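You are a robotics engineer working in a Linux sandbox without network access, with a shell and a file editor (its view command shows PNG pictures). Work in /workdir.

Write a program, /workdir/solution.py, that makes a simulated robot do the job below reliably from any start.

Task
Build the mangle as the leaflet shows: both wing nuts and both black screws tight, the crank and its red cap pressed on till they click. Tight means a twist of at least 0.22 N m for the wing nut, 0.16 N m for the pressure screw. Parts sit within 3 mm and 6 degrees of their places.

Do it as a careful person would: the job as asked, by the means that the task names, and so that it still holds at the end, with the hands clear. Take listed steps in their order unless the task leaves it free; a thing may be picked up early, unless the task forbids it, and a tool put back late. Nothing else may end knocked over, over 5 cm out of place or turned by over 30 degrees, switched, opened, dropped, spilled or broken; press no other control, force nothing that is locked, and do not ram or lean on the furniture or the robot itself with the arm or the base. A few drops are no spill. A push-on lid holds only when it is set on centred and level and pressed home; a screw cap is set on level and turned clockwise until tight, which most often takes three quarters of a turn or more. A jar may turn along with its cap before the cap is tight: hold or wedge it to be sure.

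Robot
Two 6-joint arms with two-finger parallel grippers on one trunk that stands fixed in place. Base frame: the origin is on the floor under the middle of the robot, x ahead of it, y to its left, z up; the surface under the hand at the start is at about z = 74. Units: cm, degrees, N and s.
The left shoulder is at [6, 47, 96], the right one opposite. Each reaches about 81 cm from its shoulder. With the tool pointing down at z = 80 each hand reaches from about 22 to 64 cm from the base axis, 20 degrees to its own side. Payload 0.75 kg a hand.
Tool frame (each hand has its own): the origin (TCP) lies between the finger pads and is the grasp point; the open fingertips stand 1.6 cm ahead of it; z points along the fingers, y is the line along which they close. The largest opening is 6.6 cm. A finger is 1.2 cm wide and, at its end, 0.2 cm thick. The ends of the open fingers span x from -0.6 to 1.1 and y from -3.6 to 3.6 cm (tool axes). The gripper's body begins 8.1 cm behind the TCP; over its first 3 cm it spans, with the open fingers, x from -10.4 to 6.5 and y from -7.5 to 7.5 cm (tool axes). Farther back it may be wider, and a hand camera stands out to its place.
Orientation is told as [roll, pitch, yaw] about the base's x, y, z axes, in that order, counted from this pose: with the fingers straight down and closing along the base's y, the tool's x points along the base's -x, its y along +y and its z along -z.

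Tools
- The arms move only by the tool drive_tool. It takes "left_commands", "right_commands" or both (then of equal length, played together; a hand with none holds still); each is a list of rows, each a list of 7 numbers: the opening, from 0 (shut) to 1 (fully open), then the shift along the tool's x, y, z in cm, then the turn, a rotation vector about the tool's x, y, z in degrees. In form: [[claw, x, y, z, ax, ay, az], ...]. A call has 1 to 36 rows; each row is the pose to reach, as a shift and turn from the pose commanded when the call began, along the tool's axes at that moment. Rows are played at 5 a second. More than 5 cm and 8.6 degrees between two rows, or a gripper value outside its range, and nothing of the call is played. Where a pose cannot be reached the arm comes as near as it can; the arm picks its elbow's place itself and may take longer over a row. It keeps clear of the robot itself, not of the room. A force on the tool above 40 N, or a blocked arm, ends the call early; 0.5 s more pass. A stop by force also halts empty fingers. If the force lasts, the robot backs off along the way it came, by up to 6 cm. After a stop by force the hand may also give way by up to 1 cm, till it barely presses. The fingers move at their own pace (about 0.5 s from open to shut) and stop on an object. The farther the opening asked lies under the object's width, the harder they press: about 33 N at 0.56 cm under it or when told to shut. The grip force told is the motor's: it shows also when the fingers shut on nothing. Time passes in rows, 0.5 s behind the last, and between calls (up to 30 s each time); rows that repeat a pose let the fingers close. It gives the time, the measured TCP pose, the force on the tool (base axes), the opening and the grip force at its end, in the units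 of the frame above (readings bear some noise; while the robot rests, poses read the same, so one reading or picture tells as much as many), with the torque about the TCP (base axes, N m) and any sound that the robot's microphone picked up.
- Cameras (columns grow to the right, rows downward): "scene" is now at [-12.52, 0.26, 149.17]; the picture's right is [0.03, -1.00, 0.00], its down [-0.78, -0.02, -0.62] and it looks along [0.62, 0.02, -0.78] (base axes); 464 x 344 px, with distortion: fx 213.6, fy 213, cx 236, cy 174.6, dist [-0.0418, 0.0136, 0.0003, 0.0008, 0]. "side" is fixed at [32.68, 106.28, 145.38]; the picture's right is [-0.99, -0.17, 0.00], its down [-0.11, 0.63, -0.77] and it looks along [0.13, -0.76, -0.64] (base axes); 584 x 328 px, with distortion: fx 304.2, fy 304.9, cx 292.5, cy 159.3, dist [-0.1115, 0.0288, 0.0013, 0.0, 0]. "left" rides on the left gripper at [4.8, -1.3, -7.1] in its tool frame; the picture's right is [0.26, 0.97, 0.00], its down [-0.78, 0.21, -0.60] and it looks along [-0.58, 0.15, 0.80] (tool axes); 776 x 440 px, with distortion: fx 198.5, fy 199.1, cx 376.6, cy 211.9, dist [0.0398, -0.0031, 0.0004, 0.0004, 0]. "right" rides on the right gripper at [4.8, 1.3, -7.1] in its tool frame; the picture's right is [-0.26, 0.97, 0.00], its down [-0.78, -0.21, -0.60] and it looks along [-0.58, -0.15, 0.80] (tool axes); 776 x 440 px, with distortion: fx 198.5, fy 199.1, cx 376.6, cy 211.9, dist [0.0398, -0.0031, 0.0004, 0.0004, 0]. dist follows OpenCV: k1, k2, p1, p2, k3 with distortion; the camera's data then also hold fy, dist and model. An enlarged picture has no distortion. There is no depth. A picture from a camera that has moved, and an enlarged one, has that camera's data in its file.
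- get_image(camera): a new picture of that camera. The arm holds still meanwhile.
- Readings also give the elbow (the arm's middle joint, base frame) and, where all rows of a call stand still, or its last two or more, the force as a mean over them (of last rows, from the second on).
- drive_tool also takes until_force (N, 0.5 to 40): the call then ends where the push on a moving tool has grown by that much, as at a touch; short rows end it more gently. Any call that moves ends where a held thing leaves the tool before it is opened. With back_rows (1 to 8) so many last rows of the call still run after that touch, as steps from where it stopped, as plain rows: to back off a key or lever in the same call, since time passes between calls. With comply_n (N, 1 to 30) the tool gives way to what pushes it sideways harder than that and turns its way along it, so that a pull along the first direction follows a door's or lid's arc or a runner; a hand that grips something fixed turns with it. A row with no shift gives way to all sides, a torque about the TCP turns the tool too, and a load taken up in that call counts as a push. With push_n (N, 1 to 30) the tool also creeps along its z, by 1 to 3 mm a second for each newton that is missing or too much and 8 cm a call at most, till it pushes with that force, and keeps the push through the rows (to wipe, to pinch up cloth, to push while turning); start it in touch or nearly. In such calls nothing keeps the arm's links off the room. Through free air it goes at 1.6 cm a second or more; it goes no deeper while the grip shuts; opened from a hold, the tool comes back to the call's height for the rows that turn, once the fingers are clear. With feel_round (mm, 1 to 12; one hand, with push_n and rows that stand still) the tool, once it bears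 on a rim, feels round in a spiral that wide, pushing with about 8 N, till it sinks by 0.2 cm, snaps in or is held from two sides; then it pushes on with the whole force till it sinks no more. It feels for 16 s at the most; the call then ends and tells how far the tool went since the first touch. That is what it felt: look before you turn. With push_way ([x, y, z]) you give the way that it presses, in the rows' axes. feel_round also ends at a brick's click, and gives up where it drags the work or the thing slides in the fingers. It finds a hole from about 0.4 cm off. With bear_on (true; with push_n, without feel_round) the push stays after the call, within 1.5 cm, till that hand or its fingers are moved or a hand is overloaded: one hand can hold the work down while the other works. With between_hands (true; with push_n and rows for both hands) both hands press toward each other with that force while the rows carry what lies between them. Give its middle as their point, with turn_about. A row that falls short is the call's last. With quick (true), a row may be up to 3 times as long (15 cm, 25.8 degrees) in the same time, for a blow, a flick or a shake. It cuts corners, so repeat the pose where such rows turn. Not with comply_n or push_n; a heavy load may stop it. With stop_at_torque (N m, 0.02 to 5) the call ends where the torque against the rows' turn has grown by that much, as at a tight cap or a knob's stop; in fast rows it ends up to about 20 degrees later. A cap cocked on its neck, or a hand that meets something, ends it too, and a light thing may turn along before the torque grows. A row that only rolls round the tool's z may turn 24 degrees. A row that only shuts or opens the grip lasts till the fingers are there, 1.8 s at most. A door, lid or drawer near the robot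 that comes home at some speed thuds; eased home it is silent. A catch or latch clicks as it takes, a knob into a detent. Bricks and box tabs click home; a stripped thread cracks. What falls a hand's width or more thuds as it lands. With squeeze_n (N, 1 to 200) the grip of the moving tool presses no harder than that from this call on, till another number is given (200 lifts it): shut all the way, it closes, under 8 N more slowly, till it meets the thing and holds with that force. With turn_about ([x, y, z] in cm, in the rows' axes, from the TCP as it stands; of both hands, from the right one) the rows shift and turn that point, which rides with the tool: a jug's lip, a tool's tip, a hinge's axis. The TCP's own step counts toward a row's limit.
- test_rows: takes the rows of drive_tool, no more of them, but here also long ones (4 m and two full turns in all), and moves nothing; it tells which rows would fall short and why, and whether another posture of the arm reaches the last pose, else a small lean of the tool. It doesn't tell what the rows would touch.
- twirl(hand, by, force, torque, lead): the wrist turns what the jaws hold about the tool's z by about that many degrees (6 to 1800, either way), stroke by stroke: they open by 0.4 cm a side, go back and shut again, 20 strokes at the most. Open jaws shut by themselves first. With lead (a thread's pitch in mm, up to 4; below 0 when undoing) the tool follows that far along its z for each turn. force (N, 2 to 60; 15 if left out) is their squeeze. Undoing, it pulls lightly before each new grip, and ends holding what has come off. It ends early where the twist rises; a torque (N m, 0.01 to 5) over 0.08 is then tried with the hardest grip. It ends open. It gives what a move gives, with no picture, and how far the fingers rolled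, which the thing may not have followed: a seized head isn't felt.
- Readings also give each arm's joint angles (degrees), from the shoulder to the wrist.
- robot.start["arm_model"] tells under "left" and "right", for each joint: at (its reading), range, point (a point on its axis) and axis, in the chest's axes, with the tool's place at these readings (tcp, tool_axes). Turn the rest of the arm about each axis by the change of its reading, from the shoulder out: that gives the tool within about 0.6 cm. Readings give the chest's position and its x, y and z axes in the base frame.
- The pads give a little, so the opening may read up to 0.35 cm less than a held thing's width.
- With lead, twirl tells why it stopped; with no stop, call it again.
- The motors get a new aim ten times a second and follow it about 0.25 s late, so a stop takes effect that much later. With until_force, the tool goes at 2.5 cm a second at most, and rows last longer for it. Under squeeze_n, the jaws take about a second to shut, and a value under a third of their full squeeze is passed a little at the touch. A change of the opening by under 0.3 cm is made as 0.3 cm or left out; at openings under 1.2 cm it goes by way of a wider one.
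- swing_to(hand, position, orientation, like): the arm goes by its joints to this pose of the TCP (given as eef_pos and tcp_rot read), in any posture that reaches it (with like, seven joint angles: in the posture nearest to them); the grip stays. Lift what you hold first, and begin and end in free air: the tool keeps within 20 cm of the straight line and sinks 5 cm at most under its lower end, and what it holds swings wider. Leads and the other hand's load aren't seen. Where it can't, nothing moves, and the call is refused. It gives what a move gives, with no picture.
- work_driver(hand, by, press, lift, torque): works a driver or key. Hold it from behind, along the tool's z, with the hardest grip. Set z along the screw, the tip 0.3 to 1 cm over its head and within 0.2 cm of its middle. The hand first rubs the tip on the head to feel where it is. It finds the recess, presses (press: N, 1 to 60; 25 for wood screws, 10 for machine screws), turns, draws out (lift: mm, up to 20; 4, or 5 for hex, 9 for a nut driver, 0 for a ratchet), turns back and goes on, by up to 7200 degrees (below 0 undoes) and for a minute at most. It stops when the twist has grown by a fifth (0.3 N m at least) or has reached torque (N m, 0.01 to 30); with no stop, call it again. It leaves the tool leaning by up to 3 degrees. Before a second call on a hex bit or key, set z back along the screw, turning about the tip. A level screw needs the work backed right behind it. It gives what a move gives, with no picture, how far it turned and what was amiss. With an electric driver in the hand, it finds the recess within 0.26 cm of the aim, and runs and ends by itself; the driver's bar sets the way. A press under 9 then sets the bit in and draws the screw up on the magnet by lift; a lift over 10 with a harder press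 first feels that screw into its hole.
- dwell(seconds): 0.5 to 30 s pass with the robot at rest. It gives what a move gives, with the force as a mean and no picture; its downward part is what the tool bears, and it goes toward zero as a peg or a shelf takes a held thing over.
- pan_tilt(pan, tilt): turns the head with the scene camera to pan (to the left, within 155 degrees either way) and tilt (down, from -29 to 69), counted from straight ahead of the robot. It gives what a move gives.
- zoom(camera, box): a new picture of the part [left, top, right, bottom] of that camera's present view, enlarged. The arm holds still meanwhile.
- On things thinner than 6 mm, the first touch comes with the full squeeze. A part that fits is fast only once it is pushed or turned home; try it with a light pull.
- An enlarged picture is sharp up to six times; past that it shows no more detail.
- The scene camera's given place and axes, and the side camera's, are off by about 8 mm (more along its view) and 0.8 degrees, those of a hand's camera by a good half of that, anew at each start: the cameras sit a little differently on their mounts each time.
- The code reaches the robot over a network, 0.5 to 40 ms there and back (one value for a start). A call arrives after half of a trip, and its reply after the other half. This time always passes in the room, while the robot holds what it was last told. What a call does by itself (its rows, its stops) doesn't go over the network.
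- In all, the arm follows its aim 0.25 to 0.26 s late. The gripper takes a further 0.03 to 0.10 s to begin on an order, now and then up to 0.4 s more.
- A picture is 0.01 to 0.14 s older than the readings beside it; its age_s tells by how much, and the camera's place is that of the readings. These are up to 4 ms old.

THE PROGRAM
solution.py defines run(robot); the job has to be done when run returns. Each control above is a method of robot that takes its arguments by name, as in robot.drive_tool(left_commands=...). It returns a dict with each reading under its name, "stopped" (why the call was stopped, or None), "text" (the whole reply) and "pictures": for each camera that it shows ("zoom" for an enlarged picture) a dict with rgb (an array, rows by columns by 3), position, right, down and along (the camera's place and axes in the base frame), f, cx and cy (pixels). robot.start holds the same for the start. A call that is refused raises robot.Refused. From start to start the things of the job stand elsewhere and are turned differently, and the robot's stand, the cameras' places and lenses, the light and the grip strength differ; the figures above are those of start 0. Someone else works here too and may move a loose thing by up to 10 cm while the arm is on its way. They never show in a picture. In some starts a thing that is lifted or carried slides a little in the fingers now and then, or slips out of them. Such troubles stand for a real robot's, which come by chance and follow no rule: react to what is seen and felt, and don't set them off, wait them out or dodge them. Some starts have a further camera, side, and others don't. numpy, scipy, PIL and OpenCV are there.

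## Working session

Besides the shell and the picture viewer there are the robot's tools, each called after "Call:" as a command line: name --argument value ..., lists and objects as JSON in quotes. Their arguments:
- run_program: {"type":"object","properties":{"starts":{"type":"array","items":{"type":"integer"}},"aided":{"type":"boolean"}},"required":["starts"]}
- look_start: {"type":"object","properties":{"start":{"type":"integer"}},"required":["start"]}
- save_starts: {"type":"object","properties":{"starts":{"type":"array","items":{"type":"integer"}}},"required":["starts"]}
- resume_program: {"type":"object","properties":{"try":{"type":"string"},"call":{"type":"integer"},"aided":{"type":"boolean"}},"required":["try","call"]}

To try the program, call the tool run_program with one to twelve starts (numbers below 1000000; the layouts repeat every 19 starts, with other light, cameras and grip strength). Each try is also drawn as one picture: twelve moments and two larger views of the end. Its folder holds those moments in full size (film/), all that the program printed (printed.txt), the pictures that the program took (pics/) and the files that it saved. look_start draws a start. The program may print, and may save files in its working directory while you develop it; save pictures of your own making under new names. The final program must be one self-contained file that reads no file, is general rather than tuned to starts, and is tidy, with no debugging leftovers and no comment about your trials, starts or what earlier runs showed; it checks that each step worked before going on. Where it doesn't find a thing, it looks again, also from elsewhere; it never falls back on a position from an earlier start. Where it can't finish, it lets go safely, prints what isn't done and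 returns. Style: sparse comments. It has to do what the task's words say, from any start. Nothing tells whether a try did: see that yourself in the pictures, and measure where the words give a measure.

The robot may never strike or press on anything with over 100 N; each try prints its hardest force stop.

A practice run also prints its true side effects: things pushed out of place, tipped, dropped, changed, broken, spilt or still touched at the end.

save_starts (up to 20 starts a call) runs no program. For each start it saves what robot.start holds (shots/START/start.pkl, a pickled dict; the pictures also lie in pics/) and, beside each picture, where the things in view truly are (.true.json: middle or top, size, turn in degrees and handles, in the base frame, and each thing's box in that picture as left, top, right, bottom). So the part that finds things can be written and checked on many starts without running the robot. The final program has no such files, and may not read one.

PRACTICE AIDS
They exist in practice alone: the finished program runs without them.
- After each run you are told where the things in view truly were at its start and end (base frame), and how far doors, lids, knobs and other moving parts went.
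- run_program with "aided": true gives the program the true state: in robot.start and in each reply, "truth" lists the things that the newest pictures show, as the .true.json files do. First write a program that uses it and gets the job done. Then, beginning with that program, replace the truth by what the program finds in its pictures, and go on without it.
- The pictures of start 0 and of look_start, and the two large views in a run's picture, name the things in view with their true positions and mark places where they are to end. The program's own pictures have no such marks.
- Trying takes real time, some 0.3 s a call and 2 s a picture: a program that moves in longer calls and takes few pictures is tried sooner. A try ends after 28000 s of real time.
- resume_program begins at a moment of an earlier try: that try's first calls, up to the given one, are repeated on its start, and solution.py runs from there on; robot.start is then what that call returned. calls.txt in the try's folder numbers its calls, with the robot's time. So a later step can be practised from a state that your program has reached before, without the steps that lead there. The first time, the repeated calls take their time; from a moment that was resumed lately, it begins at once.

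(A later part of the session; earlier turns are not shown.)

```bash
cd /workdir; ls; wc -l dev/*.py; cat dev/arm.py
```

```text
dev
pics
runs
shots
solution.py
start0
   306 dev/arm.py
    19 dev/drive.py
    87 dev/ex.py
   160 dev/geo.py
   432 dev/hands.py
    61 dev/harness.py
   186 dev/job.py
    18 dev/manual.py
    17 dev/mosaic.py
    73 dev/pfit.py
    12 dev/plot.py
   164 dev/shapes.py
    18 dev/sheet.py
     5 dev/show.py
    22 dev/t1.py
    34 dev/t10.py
    32 dev/t11.py
    55 dev/t12.py
    30 dev/t13.py
    18 dev/t14.py
    47 dev/t15.py
    15 dev/t16.py
    30 dev/t17.py
    15 dev/t18.py
    13 dev/t19.py
    16 dev/t2.py
    11 dev/t20.py
    18 dev/t21.py
    45 dev/t22.py
     9 dev/t23.py
    58 dev/t3.py
     9 dev/t4.py
    13 dev/t5.py
    24 dev/t6.py
    38 dev/t7.py
    10 dev/t8.py
    11 dev/t9.py
    21 dev/truth.py
   433 dev/vis.py
   210 dev/walk.py
   306 dev/world.py
  3101 total
from world import *

# ---------------------------------------------------------------- an arm

OPEN = 6.6


def upright(x, y, z, yaw=0.0, lean=0.0):
    """A tool pose with the fingers down, leaning back over the camera's side."""
    return pose((x, y, z), rot((0, 0, yaw)) @ rot((0, -lean, 0)) @ DOWN)


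def raised(T, height):
    return shift(0, 0, height) @ T


class Arm:
    """Moves one arm to true poses: it allows for the errors of its joints and for their sag and friction."""
    sigmas = np.array([0.4, 0.4, 0.5, 1.5, 2.0, 1.7, 0.8, 0.8, 0.8, 0.3, 0.3, 0.3])

    def __init__(self, robot, side, world):
        self.robot, self.side, self.world = robot, side, world
        self.chain = Chain(robot.start, side)
        self.errors, self.doubt = np.zeros(12), np.diag(self.sigmas ** 2)
        self.fix = np.eye(4)
        self.bias, self.drift, self.stiction = np.zeros(6), np.zeros(6), np.ones(6)
        self.read(robot.start)
        self.command, self.adrift = self.chain.forward(self.q), True
        self.claw = 1.0
        self.lens = View(robot.start['pictures'][side])
        self.told_mount = inv(read_pose(robot.start, side)) @ self.lens.told
        self.mount, self.tint = self.told_mount, None

    def read(self, reply):
        self.reply = reply
        self.q = np.array(reply[self.side + '_joint angles'])[[0, 1, 3, 4, 5, 6]]
        exact = self.chain.inverse(read_pose(reply, self.side), self.q)
        if exact is not None and np.abs(exact - self.q).max() < 8:
            self.q = exact
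        self.opening = reply[self.side + '_opening']
        self.force = np.array(reply[self.side + '_ft_force'])
        self.moment = np.array(reply[self.side + '_moment'])
        return reply

    # kinematics

    def footing(self):
        return pose(self.chain.base) @ twist(self.errors[6:]) @ pose(-self.chain.base)

    def forward(self, q):
        return self.footing() @ self.chain.forward(q + self.errors[:6])

    def rates(self, q):
        q = q + self.errors[:6]
        T = self.chain.forward(q)
        return np.c_[carry(pose(R=T[:3, :3].T)) @ self.chain.jacobian(q), carry(inv(T) @ pose(self.chain.base))]

    @property
    def T(self):
        return self.fix @ self.forward(self.q)

    def solve(self, T, near=None, slack=0.6, fixed=False):
        T = inv(self.fix @ self.footing() if fixed else self.footing()) @ T
        q = self.chain.inverse(T, None if near is None else near + self.errors[:6], slack)
        return None if q is None else q - self.errors[:6]

    def spare(self, T):
        """How much farther the wrist could reach."""
        return self.chain.upper + self.chain.fore - np.linalg.norm(apply(T, (0, 0, -self.chain.hand)) - self.chain.base)

    # clearance

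    def load(self):
        return [(t.kind, inv(self.T) @ t.T) for t in self.world.things if t.carried_by(self)]

    def room(self, T, cloud, opening, load=()):
        """The clearance of the gripper's body, of the fingers and of the load at a tool pose."""
        near = cloud[((cloud - apply(T, (0, 0, -4))) ** 2).sum(1) < 24 ** 2]
        local = apply(inv(T), np.vstack([near, T[:3, 3] + 40]))
        body = min(BODY.distance(local).min(), apply(T, BODY.vertices)[:, 2].min() - TABLE)
        beside = np.c_[local[:, 0], np.abs(local[:, 1]) - opening / 2, local[:, 2]]
        beside = beside[(np.abs(beside - (0, 1, -3.5)) < (7, 6, 9.5)).all(1)]
        tips = FINGERS[0].distance(beside).min() if len(beside) else 4.0
        ends = np.vstack([FINGERS[0].solids[0] + (0, opening / 2, 0), FINGERS[1].solids[0] - (0, opening / 2, 0)])
        tips = min(tips, apply(T, ends)[:, 2].min() - TABLE + 0.4)
        held = 9.0
        for kind, seat in load:
            p = apply(inv(seat), local)
            held = min(held, np.maximum(kind.low - p, p - kind.high).max(1).min(),
                       apply(T @ seat, kind.cloud)[:, 2].min() - TABLE)
        return np.array([body, tips, held])

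    def between(self, a, b, step=4.0, swing=7.0):
        n = max(1, math.ceil(np.abs(b - a).max() / swing))
        while True:
            qs = [a + (b - a) * i / n for i in range(n + 1)]
            poses = [self.chain.forward(q) for q in qs]
            worst = max(max(d / step, w / swing) for d, w in map(gap, poses, poses[1:]))
            if worst <= 1:
                return qs[1:]
            n = math.ceil(n * worst)

    def hoisted(self, q, height, draw=0.0):
        """Joint angles with the wrist raised to a height and drawn in as far as that needs."""
        T = self.chain.forward(q)
        w = apply(T, (0, 0, -self.chain.hand)) - self.chain.base
        z = max(w[2], height - self.chain.base[2])
        r = math.hypot(*w[:2])
        scale = max(min(r - draw, math.sqrt(max(59.5 ** 2 - z * z, 400))), min(r, 20)) / r
        return self.chain.inverse(pose(w * (scale, scale, 0) + (0, 0, z) - w) @ T, q)

    def route(self, goal, opening):
        cloud, load = self.world.cloud(arm=self), self.load()

        def room(q):
            return self.room(self.forward(q), cloud, opening, load)

        ends = [(self.forward(q)[:3, 3], room(q)) for q in (self.q, goal)]

        def free(q):
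            p = self.forward(q)[:3, 3]
            need = np.min([np.minimum(r - 0.2 + 0.15 * np.linalg.norm(p - at), 2.0) for at, r in ends], axis=0)
            return (room(q) >= need).all()

        def check(stops):
            if any(q is None for q in stops):
                return None
            path = [q for a, b in zip([self.q] + stops, stops + [goal]) if np.abs(a - b).max() > 0.05
                    for q in self.between(a, b)] or [goal]
            halves = [(a + b) / 2 for a, b in zip([self.q] + path, path)]
            return path if all(free(q) for q in path[:-1] + halves) else None

        tries = [[]] + [[self.hoisted(self.q, z, draw), self.hoisted(goal, z, draw)]
                        for draw in (0, 6) for z in range(102, 140, 4)]
        rng = np.random.default_rng(0)
        for _ in range(60):
            tries.append([self.hoisted(q + rng.normal(0, [6, 0, 0, 0, 8, 10]), rng.uniform(104, 135), rng.uniform(0, 18))
                          for q in (self.q, goal)])
        for stops in tries:
            path = check(stops)
            if path:
                return path
        raise Trouble(f'no free way for the {self.side} arm')

    # motion

    def band(self, q):
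        """The middle and the half width of the range in which a joint may rest off its command."""
        points, axes, T = self.chain.frames(q)
        weight = 2.5 * (points[2] - points[1]) + 1.5 * (points[3] - points[2]) + 10 * T[:3, 2]
        g = np.cross(weight, -EZ) @ axes[1] / 30
        hand = np.cross(T[:3, 2], -EZ) @ axes.T
        middle = np.array([0, 0.08 + 0.3 * g, 0.7, 0.4 * hand[3], 0.4 * hand[4], -0.05])
        half = np.array([0.22, 0.33 + 0.125 * abs(g), 0.63, 0.2, 0.25, 0.42])
        return middle + self.bias + self.drift, half * self.stiction

    def send(self, poses, claws=None, **options):
        """Plays commanded poses; after a stop, the command is taken to be where the arm has got to."""
        claws = [self.claw] * len(poses) if claws is None else claws
        rows, last = [], self.command
        for T, claw in zip(poses, claws):
            d, w = gap(last, T)
            rolls = d < 1e-3 and angle(last[:3, 2], T[:3, 2]) < 0.01
            n = max(1, math.ceil(max(d / 4.9, w / (23.5 if rolls else 8.5))))
            rows += [(claw, blend(last, T, (i + 1) / n)) for i in range(n)]
            last = T
        for i in range(0, len(rows), 36):
            part, back = rows[i:i + 36], inv(self.command)
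            steps = [[float(v) for v in (claw, *untwist(back @ T))] for claw, T in part]
            reply = self.read(self.robot.drive_tool(**{self.side + '_commands': steps}, **options))
            self.claw = part[-1][0]
            if reply['stopped']:
                line = [blend(a, b, s) for a, b in zip([self.command] + [T for _, T in part], [T for _, T in part])
                        for s in np.linspace(0, 1, 9)]
                here = self.chain.forward(self.q - self.band(self.q)[0])
                self.command, self.adrift = min(line, key=lambda T: np.dot(gap(T, here), (1, 0.1))), True
                if 'now the measured one' in reply['stopped']:
                    self.command = read_pose(reply, self.side)
                if 'left the tool' in reply['stopped']:
                    raise Lost
                return reply
            self.command = part[-1][1]
        return reply

    def follow(self, path, learn=True, **options):
        """Takes the joints along a path, each led by as much as it lags."""
        aim = self.chain.inverse(self.command, self.q)
        lag = self.q - aim if aim is not None else self.band(self.q)[0]
        length = gap(self.chain.forward(self.q), self.chain.forward(path[-1]))[0] + 0.1 * np.abs(path[-1] - self.q).max()
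        self.drift *= math.exp(-length / 4)
        poses, way, last = [], np.zeros(6), self.q
        for q in path:
            middle, half = self.band(q)
            moves = np.abs(q - last) > 0.04
            way = np.where(moves, np.sign(q - last), way)
            lag = np.where(way != 0, middle - way * half, np.clip(lag, middle - 1.3 * half, middle + 1.3 * half))
            last = np.where(moves, q, last)
            poses.append(self.chain.forward(q - lag))
        reply = self.send(poses, **options)
        if learn and not reply['stopped']:
            miss = np.clip(np.where(way != 0, self.q - path[-1], 0), -0.8, 0.8)
            self.drift += 0.8 * miss
            if length > 3:
                self.bias += 0.1 * miss
                self.stiction = np.clip(self.stiction - 0.06 * way * miss / half * self.stiction, 0.4, 2.0)
        return reply

    def resync(self):
        """Tells the robot the command afresh."""
        q = self.chain.inverse(self.command, self.q)
        if q is not None:
            self.swing(q)

    def swing(self, q):
        T = self.chain.forward(q)
        angles = Rotation.from_matrix(T[:3, :3] @ DOWN).as_euler('xyz', degrees=True)
        try:
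            self.read(self.robot.swing_to(hand=self.side, position=T[:3, 3].tolist(), orientation=angles.tolist(),
                                          like=np.insert(q, 2, 0).tolist()))
            self.command, self.adrift = T, False
        except self.robot.Refused:
            pass

    def travel(self, T, opening=None, slack=0.6):
        """Goes to a pose by a free way."""
        goal = self.solve(T, slack=slack)
        if goal is None:
            raise Trouble(f'out of the {self.side} arm\'s reach')
        path = self.route(goal, max(self.opening, opening or 0))
        self.fix = np.eye(4)
        if opening is not None:
            self.claw = opening / OPEN
        before = path[-2] if len(path) > 1 else self.q
        reply = self.follow(path[:-1] + [0.3 * before + 0.7 * goal, goal])
        if reply['stopped']:
            raise Trouble(f'the {self.side} arm was stopped: {reply["stopped"]}')
        if self.adrift:
            self.resync()

    def line(self, T, step=2.0, learn=True, **options):
        """Goes straight to a pose."""
        start = self.T
        d, w = gap(start, T)
        n = max(1, math.ceil(max(d / step, w / 6)))
        return self.trace([blend(start, T, (i + 1) / n) for i in range(n)], learn, **options)

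    def trace(self, poses, learn=True, **options):
        path = [self.q]
        for T in poses:
            path.append(self.solve(T, path[-1], 0.15, True))
            if path[-1] is None:
                raise Trouble(f'out of the {self.side} arm\'s reach')
        return self.follow(path[1:], learn, **options)

    def relax(self):
        """Brings the command to where the arm is, so that it presses on nothing."""
        self.send([self.chain.forward(self.q - self.band(self.q)[0])])

    def miss(self, T, points):
        """How far points of the tool are off a pose; height counts less, as the elbow moves in jerks."""
        return np.linalg.norm((apply(T, points) - apply(self.T, points)) * (1, 1, 0.45), axis=-1).max()

    def settle(self, T, tolerance=0.07, points=((0, 0, TIP),), tries=5):
        """Creeps to a pose until the given points of the tool are within a tolerance."""
        self.misses = []  #DBG
        for n in range(tries):
            self.misses.append(round(float(self.miss(T, points)), 2))  #DBG
            if self.miss(T, points) < tolerance * (1 + 0.25 * n) and gap(self.T, T)[1] < 1.0:
                return
            self.line(T)
        self.misses.append(round(float(self.miss(T, points)), 2))  #DBG

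    def rub(self, a, b, turns=3):
        """Rubs round the commanded pose in a widening spiral with the half axes a and b."""
        middle = self.command
        s = np.arange(1, 8 * turns + 1) / 8
        steps = (0.4 + 0.6 * s / turns)[:, None] * (np.outer(np.cos(2 * np.pi * s), a) + np.outer(np.sin(2 * np.pi * s), b))
        return self.send([pose(step) @ middle for step in steps] + [pose(-0.4 * a) @ middle, middle])

    def grip(self, opening, squeeze=None):
        self.claw = min(opening / OPEN, 1.0)
        return self.send([self.command], **({} if squeeze is None else {'squeeze_n': squeeze}))

    # the hand's camera

    def look(self, point=None, half=0.0):
        """A picture from the hand, enlarged round a point if that gains anything."""
        window = None
        if point is not None:
            p = apply(inv(self.T @ self.mount), point)
            ball = p + half * np.array([unit(np.cross(p, (math.cos(a), math.sin(a), 0))) for a in np.arange(8) * np.pi / 4])
            uv, size = self.lens.project(ball), np.array([self.lens.w, self.lens.h])
            zoom = min(5.0, *size / np.ptp(uv, axis=0))
            if zoom > 1.3 and p[2] > 1:
                low = np.clip((uv.min(0) + uv.max(0) - size / zoom) / 2, 0, size - size / zoom)
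                window = [int(v) for v in (*low, *(low + size / zoom))]
        if window is None:
            picture = self.robot.get_image(camera=self.side)['pictures'][self.side]
        else:
            picture = self.robot.zoom(camera=self.side, box=window)['pictures']['zoom']
        view = View(picture, self.tint)
        q = self.chain.inverse(view.told @ inv(self.told_mount), self.q)
        self.creep = None if q is None else q - self.q  #DBG
        if q is not None and 0.03 < np.abs(q - self.q).max() < 3:
            self.q = q
        return Sight(view, self, self.q, self.mount, fingers(inv(self.mount), self.opening))
```

```bash
cd /workdir; cat dev/walk.py; cat dev/drive.py; cat dev/lg
```

```text
from hands import *

# ---------------------------------------------------------------- bringing the frame within reach

FRICTION_RADIUS = 14.3
FOOT = np.array([(x, k * 7.7) for x in np.linspace(-12.2, 12.2, 15) for k in (1, -1)]
                + [(k * 12.2, y) for y in np.linspace(-6, 6, 8) for k in (1, -1)])
HORNS = np.array([(-WALL_X, -7.0), (WALL_X, -7.0)])
LEFT_WRISTS = np.array([(k * WALL_X, 0, 45.9) for k in (1, -1)] + [(k * WALL_X, k * STUD_Y, 43.6) for k in (1, -1)]
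                       + [(0, 12.0, 30.4)])
RIGHT_WRISTS = np.array([(33.0, 0, 13.4), (39.0, 0, 13.4)])
DRIVE_Z = 6.4


def state_of(T):
    return np.array([T[0, 3], T[1, 3], yaw_of(T)])


def stand(state):
    return flat(state[0], state[1], TABLE, state[2])


def placed(states, points):
    """Points of the frame in the base frame, for many states (x, y, yaw) of it."""
    a = np.radians(states[..., 2:])
    x, y = points[..., 0], points[..., 1]
    return np.stack([states[..., :1] + np.cos(a) * x - np.sin(a) * y, states[..., 1:2] + np.sin(a) * x + np.cos(a) * y], -1)


def towed(states, horns, pulls, steps=6):
    """The states that the frame passes while one of its points is drawn along a line."""
    path, d = [states], pulls / steps
    for _ in range(steps):
        r = placed(path[-1], horns[:, None])[:, 0] - path[-1][:, :2]
        t = np.c_[-r[:, 1], r[:, 0]]
        spin = (t * d).sum(1, keepdims=True) / (FRICTION_RADIUS ** 2 + (r * r).sum(1, keepdims=True))
        path.append(path[-1] + np.c_[d - spin * t, np.degrees(spin)])
    return np.stack(path[1:], 1)


def reserve(arm, states, wrists):
    """How much reach an arm has left at the worst of some places for its wrist."""
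    across = np.linalg.norm(placed(states, wrists) - arm.chain.base[:2], axis=-1)
    return arm.chain.upper + arm.chain.fore - np.hypot(across, TABLE + wrists[:, 2] - arm.chain.base[2]).max(-1)


def shaft_grasp(x, lean=20):
    """The tool's pose, in the frame's axes, with its pads round the drive shaft."""
    return upright(x, 0, DRIVE_Z, 180, 90 - lean) @ shift(-PAD_X, 0, -1.0)


class Walker(Hands):
    def reach_left(self, states):
        return np.minimum(reserve(self.left, states, LEFT_WRISTS), reserve(self.right, states, RIGHT_WRISTS))

    def elbow_room(self, skip=()):
        """A function that gives the frame's clearance in each of its states."""
        cloud = self.world.cloud(self.world.parts_of(self.world.frame) + list(skip))
        low, high = self.free_map(cloud[cloud[:, 2] < TABLE + 1.7]), self.free_map(cloud)
        return lambda states: np.minimum(low(placed(states, FOOT)).min(-1), high(placed(states, FOOT * (0.92, 0.83))).min(-1))

    def small_things(self):
        return [t for t in self.world.things if t.mark and t.name in HOLDS and t.kind.size < 6]

    def corridor(self, goal):
        """Points on the stretch of table that the frame sweeps on its way."""
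        here = state_of(self.world.frame.T)
        inner = np.mgrid[-12.2:12.3:1.22, -7.7:7.8:1.1].reshape(2, -1).T
        points = placed(here + np.linspace(0, 1, 8)[:, None] * (goal - here), inner).reshape(-1, 2)
        return np.c_[points, np.full(len(points), TABLE)]

    def hindrances(self, state):
        """The small things to be moved before the frame goes here; None if the job could not be done here."""
        frame, F = self.world.frame, stand(state)
        qs = [self.right.solve(F @ shaft_grasp(x)) for x in (13, 19)]
        if any(q is None or abs(q[4]) < 15 for q in qs):
            return None
        kept, swept = frame.mark, cKDTree(self.corridor(state)[:, :2])
        frame.lay(F)
        rollers = all(self.options(self.left, t, grasps(t.name), first=True)
                      for t in self.world.things if t.mark and 'roller' in t.name)
        near = [(swept.query(apply(t.T, t.kind.cloud)[:, :2])[0].min(), t) for t in self.small_things() if rollers]
        found = [t for d, t in near if d < 1.0 or d < 9 and not self.can_shift(t)]
        frame.mark = kept
        return found if rollers and all(self.can_shift(t) for t in found) else None

    def choose_stand(self):
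        here, small = state_of(self.world.frame.T), self.small_things()
        states = np.mgrid[28:60:1.0, here[1] - 16:here[1] + 17:1.0, -135:-64:5].reshape(3, -1).T
        states = np.vstack([here, states[self.reach_left(states) > 0.8]])
        reach, room = self.reach_left(states), self.elbow_room(small)(states)
        walls = placed(states, np.array([(WALL_X, y) for y in (-4, 0, 4)]))
        crowd = sum(np.linalg.norm(walls - t.T[:2, 3], axis=2).min(1) < 8.5 for t in small)
        effort = np.linalg.norm((states - here) * (0.6, 1, 0.2), axis=1)
        value = 1.2 * np.minimum(reach, 3) + 0.8 * np.minimum(room, 2.5) - 0.1 * effort - 0.25 * crowd - (effort > 0)
        value[(room < 1.0) | (reach < 0.8)] = -np.inf
        for _ in range(80):
            state = states[value.argmax()]
            if np.isinf(value.max()):
                break
            found = self.hindrances(state)
            if found is not None:
                return state, found
            value[np.abs((states - state) * (1, 1, 0.2)).sum(1) < 1.5] = -np.inf
        raise Trouble('no place for the frame within reach')

    def plan_tows(self, goal):
        """First pulls of the best ways to a goal: the bracket to take and the frame's poses on the way."""
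        here = state_of(self.world.frame.T)
        clearance = self.elbow_room()
        need = min(clearance(here), clearance(goal), 1.3) - 0.1
        moves = np.array([(k, length * math.cos(a), length * math.sin(a)) for k in (0, 1)
                          for length in (1.5, 3, 5, 7.5, 10, 13) for a in np.arange(24) * np.pi / 12])
        states, firsts, spent, ends = here[None], np.array([-1]), np.zeros(1), {}
        for depth in range(6):
            i, j = (a.ravel() for a in np.mgrid[:len(states), :len(moves)])
            horns = HORNS[moves[j, 0].astype(int)]
            paths = towed(states[i], horns, moves[j, 1:])
            off = np.linalg.norm((paths[:, -1] - goal) * (1, 1, 0.25), axis=1)
            cost = spent[i] + 0.9 + 0.03 * np.linalg.norm(moves[j, 1:], axis=1)
            k = np.argsort(off + cost)[:6000]
            wrists = placed(paths[k], (horns[k] - (0, 17))[:, None, None])[:, :, 0] - self.left.chain.base[:2]
            room = clearance(paths[k]).min(1)
            keep = (room >= need) & (np.linalg.norm(wrists, axis=2).max(1) < 59)
            k, room = k[keep], room[keep]
            if not len(k):
                break
            cost[k] += 0.5 * np.maximum(2.5 - room, 0)
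            first = np.where(firsts[i] < 0, j, firsts[i])
            for n in k[:600]:
                ends[first[n]] = min(ends.get(first[n], 1e9), 2 * off[n] + cost[n])
            k = k[np.sort(np.unique(np.round(paths[k, -1] * (0.8, 0.8, 0.3)), axis=0, return_index=True)[1])][:120]
            states, firsts, spent = paths[k, -1], first[k], cost[k]
        for j in sorted(ends, key=ends.get):
            horn = HORNS[int(moves[j, 0])]
            yield horn, [stand(s) for s in towed(here[None], horn[None], moves[j, None, 1:])[0]]

    def horn_grasp(self, horn, path):
        frame, arm = self.world.frame, self.left
        cloud = self.world.cloud(self.world.parts_of(frame))
        own = apply(frame.T, frame.kind.cloud)
        best = (-1e9, None)
        for yaw, lean in [(90, lean) for lean in (45, 55, 65)] + [(-90, -lean) for lean in (35, 45, 55, 65)]:
            G = upright(*horn, 6.4, yaw, lean) @ shift(-PAD_X, 0, -0.4)
            values = [self.rate(arm, frame.T @ G, np.vstack([cloud, own]), 3.6)]
            values += [self.rate(arm, F @ G, cloud, 3.6) for F in (path[len(path) // 2], path[-1])]
            if None not in values and min(values) + abs(lean) / 20 > best[0]:
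                best = (min(values) + abs(lean) / 20, G)
        return best[1]

    def tow(self, G, path):
        """Draws the frame over the table by one of its brackets."""
        frame, arm = self.world.frame, self.left
        self.use(arm)
        planned = frame.T
        arm.travel(backed(frame.T @ G, 6), 3.6)
        self.locate(arm)
        if gap(planned, frame.T)[0] > 1.5:
            return
        path = [frame.T @ inv(planned) @ F for F in path]
        arm.line(frame.T @ G)
        arm.settle(frame.T @ G, 0.15, tries=2)
        arm.grip(0, 60)
        self.log(f'tow grip {arm.opening} to {state_of(path[-1])}')  #DBG
        if 0.9 < arm.opening < 1.8:
            end = path[-1] @ G
            reply = arm.trace([F @ G for F in path], False)
            self.log(f'towed {untwist(inv(path[-1]) @ arm.T @ inv(G))} f {arm.force} {arm.opening}')  #DBG
            short = (end - arm.T)[:3, 3] * (1, 1, 0)
            if not reply['stopped'] and np.linalg.norm(short) > 0.5:
                arm.send([pose(short * s * min(1, 2.5 / np.linalg.norm(short))) @ arm.command for s in (0.5, 1)])
                self.log(f'towed {untwist(inv(path[-1]) @ arm.T @ inv(G))} f {arm.force} {arm.opening}')  #DBG
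            for _ in range(2):
                arm.relax()
            self.log(f'relaxed {untwist(inv(path[-1]) @ arm.T @ inv(G))} f {arm.force} {arm.opening}')  #DBG
            reached = min([frame.T] + path, key=lambda F: gap(F @ G, arm.T)[0])
            frame.lay(pose((arm.T - reached @ G)[:3, 3] * (1, 1, 0)) @ reached)
        arm.grip(3.6)
        arm.line(backed(arm.T, 6))
        guess = frame.T  #DBG
        horn = shift(*G[:3, 3])
        self.locate(arm, [frame.T @ horn @ turn(0, 0, a) @ inv(horn) for a in (-12, -8, -4, 4, 8, 12)])
        self.log(f'frame {state_of(frame.T)} off the guess {untwist(inv(guess) @ frame.T)[[0, 1, 5]]}')  #DBG

    def park(self, thing, goal):
        """Moves a thing to the left, out of the way of the frame and of the hands that will work on it."""
        around = apply(stand(goal), np.mgrid[-19:26:1.0, -17:14:1.0, :1].reshape(3, -1).T)
        avoid = np.vstack([self.corridor(goal), around])
        self.shift_thing(thing, lambda: self.free_places(thing, avoid, 0.06),
                         lambda place: self.options(self.left, thing, grasps(thing.name), place, True))

    def walk_frame(self):
        """Walks the frame, bracket by bracket, to where the hands can work on all of it."""
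        frame, goal = self.world.frame, None
        for count in range(16):
            here = state_of(frame.T)
            if count % 4 == 0:
                goal, hindrances = self.choose_stand()
                for thing in hindrances:
                    self.park(thing, goal)
            enough = min(2.0, self.reach_left(goal) - 0.6) if count < 8 else 0.6
            self.log(f'walk {here} reach {self.reach_left(here):.1f} goal {goal} {self.reach_left(goal):.1f}')  #DBG
            if self.reach_left(here) > max(enough, 0.6) and self.hindrances(here) == []:
                return
            tows = ((self.horn_grasp(horn, path), path) for horn, path in self.plan_tows(goal))
            G, path = next((tow for tow in tows if tow[0] is not None), (None, None))
            if G is None:
                break
            self.tow(G, path)
        raise Trouble('the frame could not be brought within reach')
# usage: drive.py [RUN STATE] -> writes a development solution.py; prints the call to resume at
import sys,re,glob
STEPS='survey prepare put_pan walk_frame put_brass put_rollers put_red put_springs put_buttons put_bar put_nuts put_screws put_boards put_crank put_cap'.split()
state=None; steps=STEPS
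a=sys.argv[1:]
until=[x[1:] for x in a if x[0]==':']; a=[x for x in a if x[0]!=':']
if a:
    d=glob.glob(f'/workdir/runs/{a[0]}*')[0]; state=f'{d}/state_{a[1]}.pkl'; steps=STEPS[STEPS.index(a[1])+1:]
    print(d.split('/')[-1],re.search(f'saved {a[1]} at call (\\d+)',open(d+'/log.txt').read())[1])
if until: steps=steps[:steps.index(until[0])+1]
open('/workdir/solution.py','w').write(f'''import sys; sys.path.insert(0,'/workdir/dev')
from job import *
import harness
@harness.guard
def run(robot):
    J=harness.begin(robot,Job,{state!r})
    for step in {steps!r}:
        if hasattr(J,step): getattr(J,step)(); J.save(step)
''')
#!/bin/bash
# lg RUNPREFIX [from-pattern] : log without traceback noise
f=$(ls -d /workdir/runs/$1*|head -1)/log.txt
if [ -n "$2" ]; then sed -n "/$2/,\$p" $f; else cat $f; fi | grep -v "^    \|calibrate\|^$\|^During\|^Traceback" | sed 's/  File "\/workdir\/dev\//  /; s/\[ */[/g; s/  */ /g' | cut -c1-170
```

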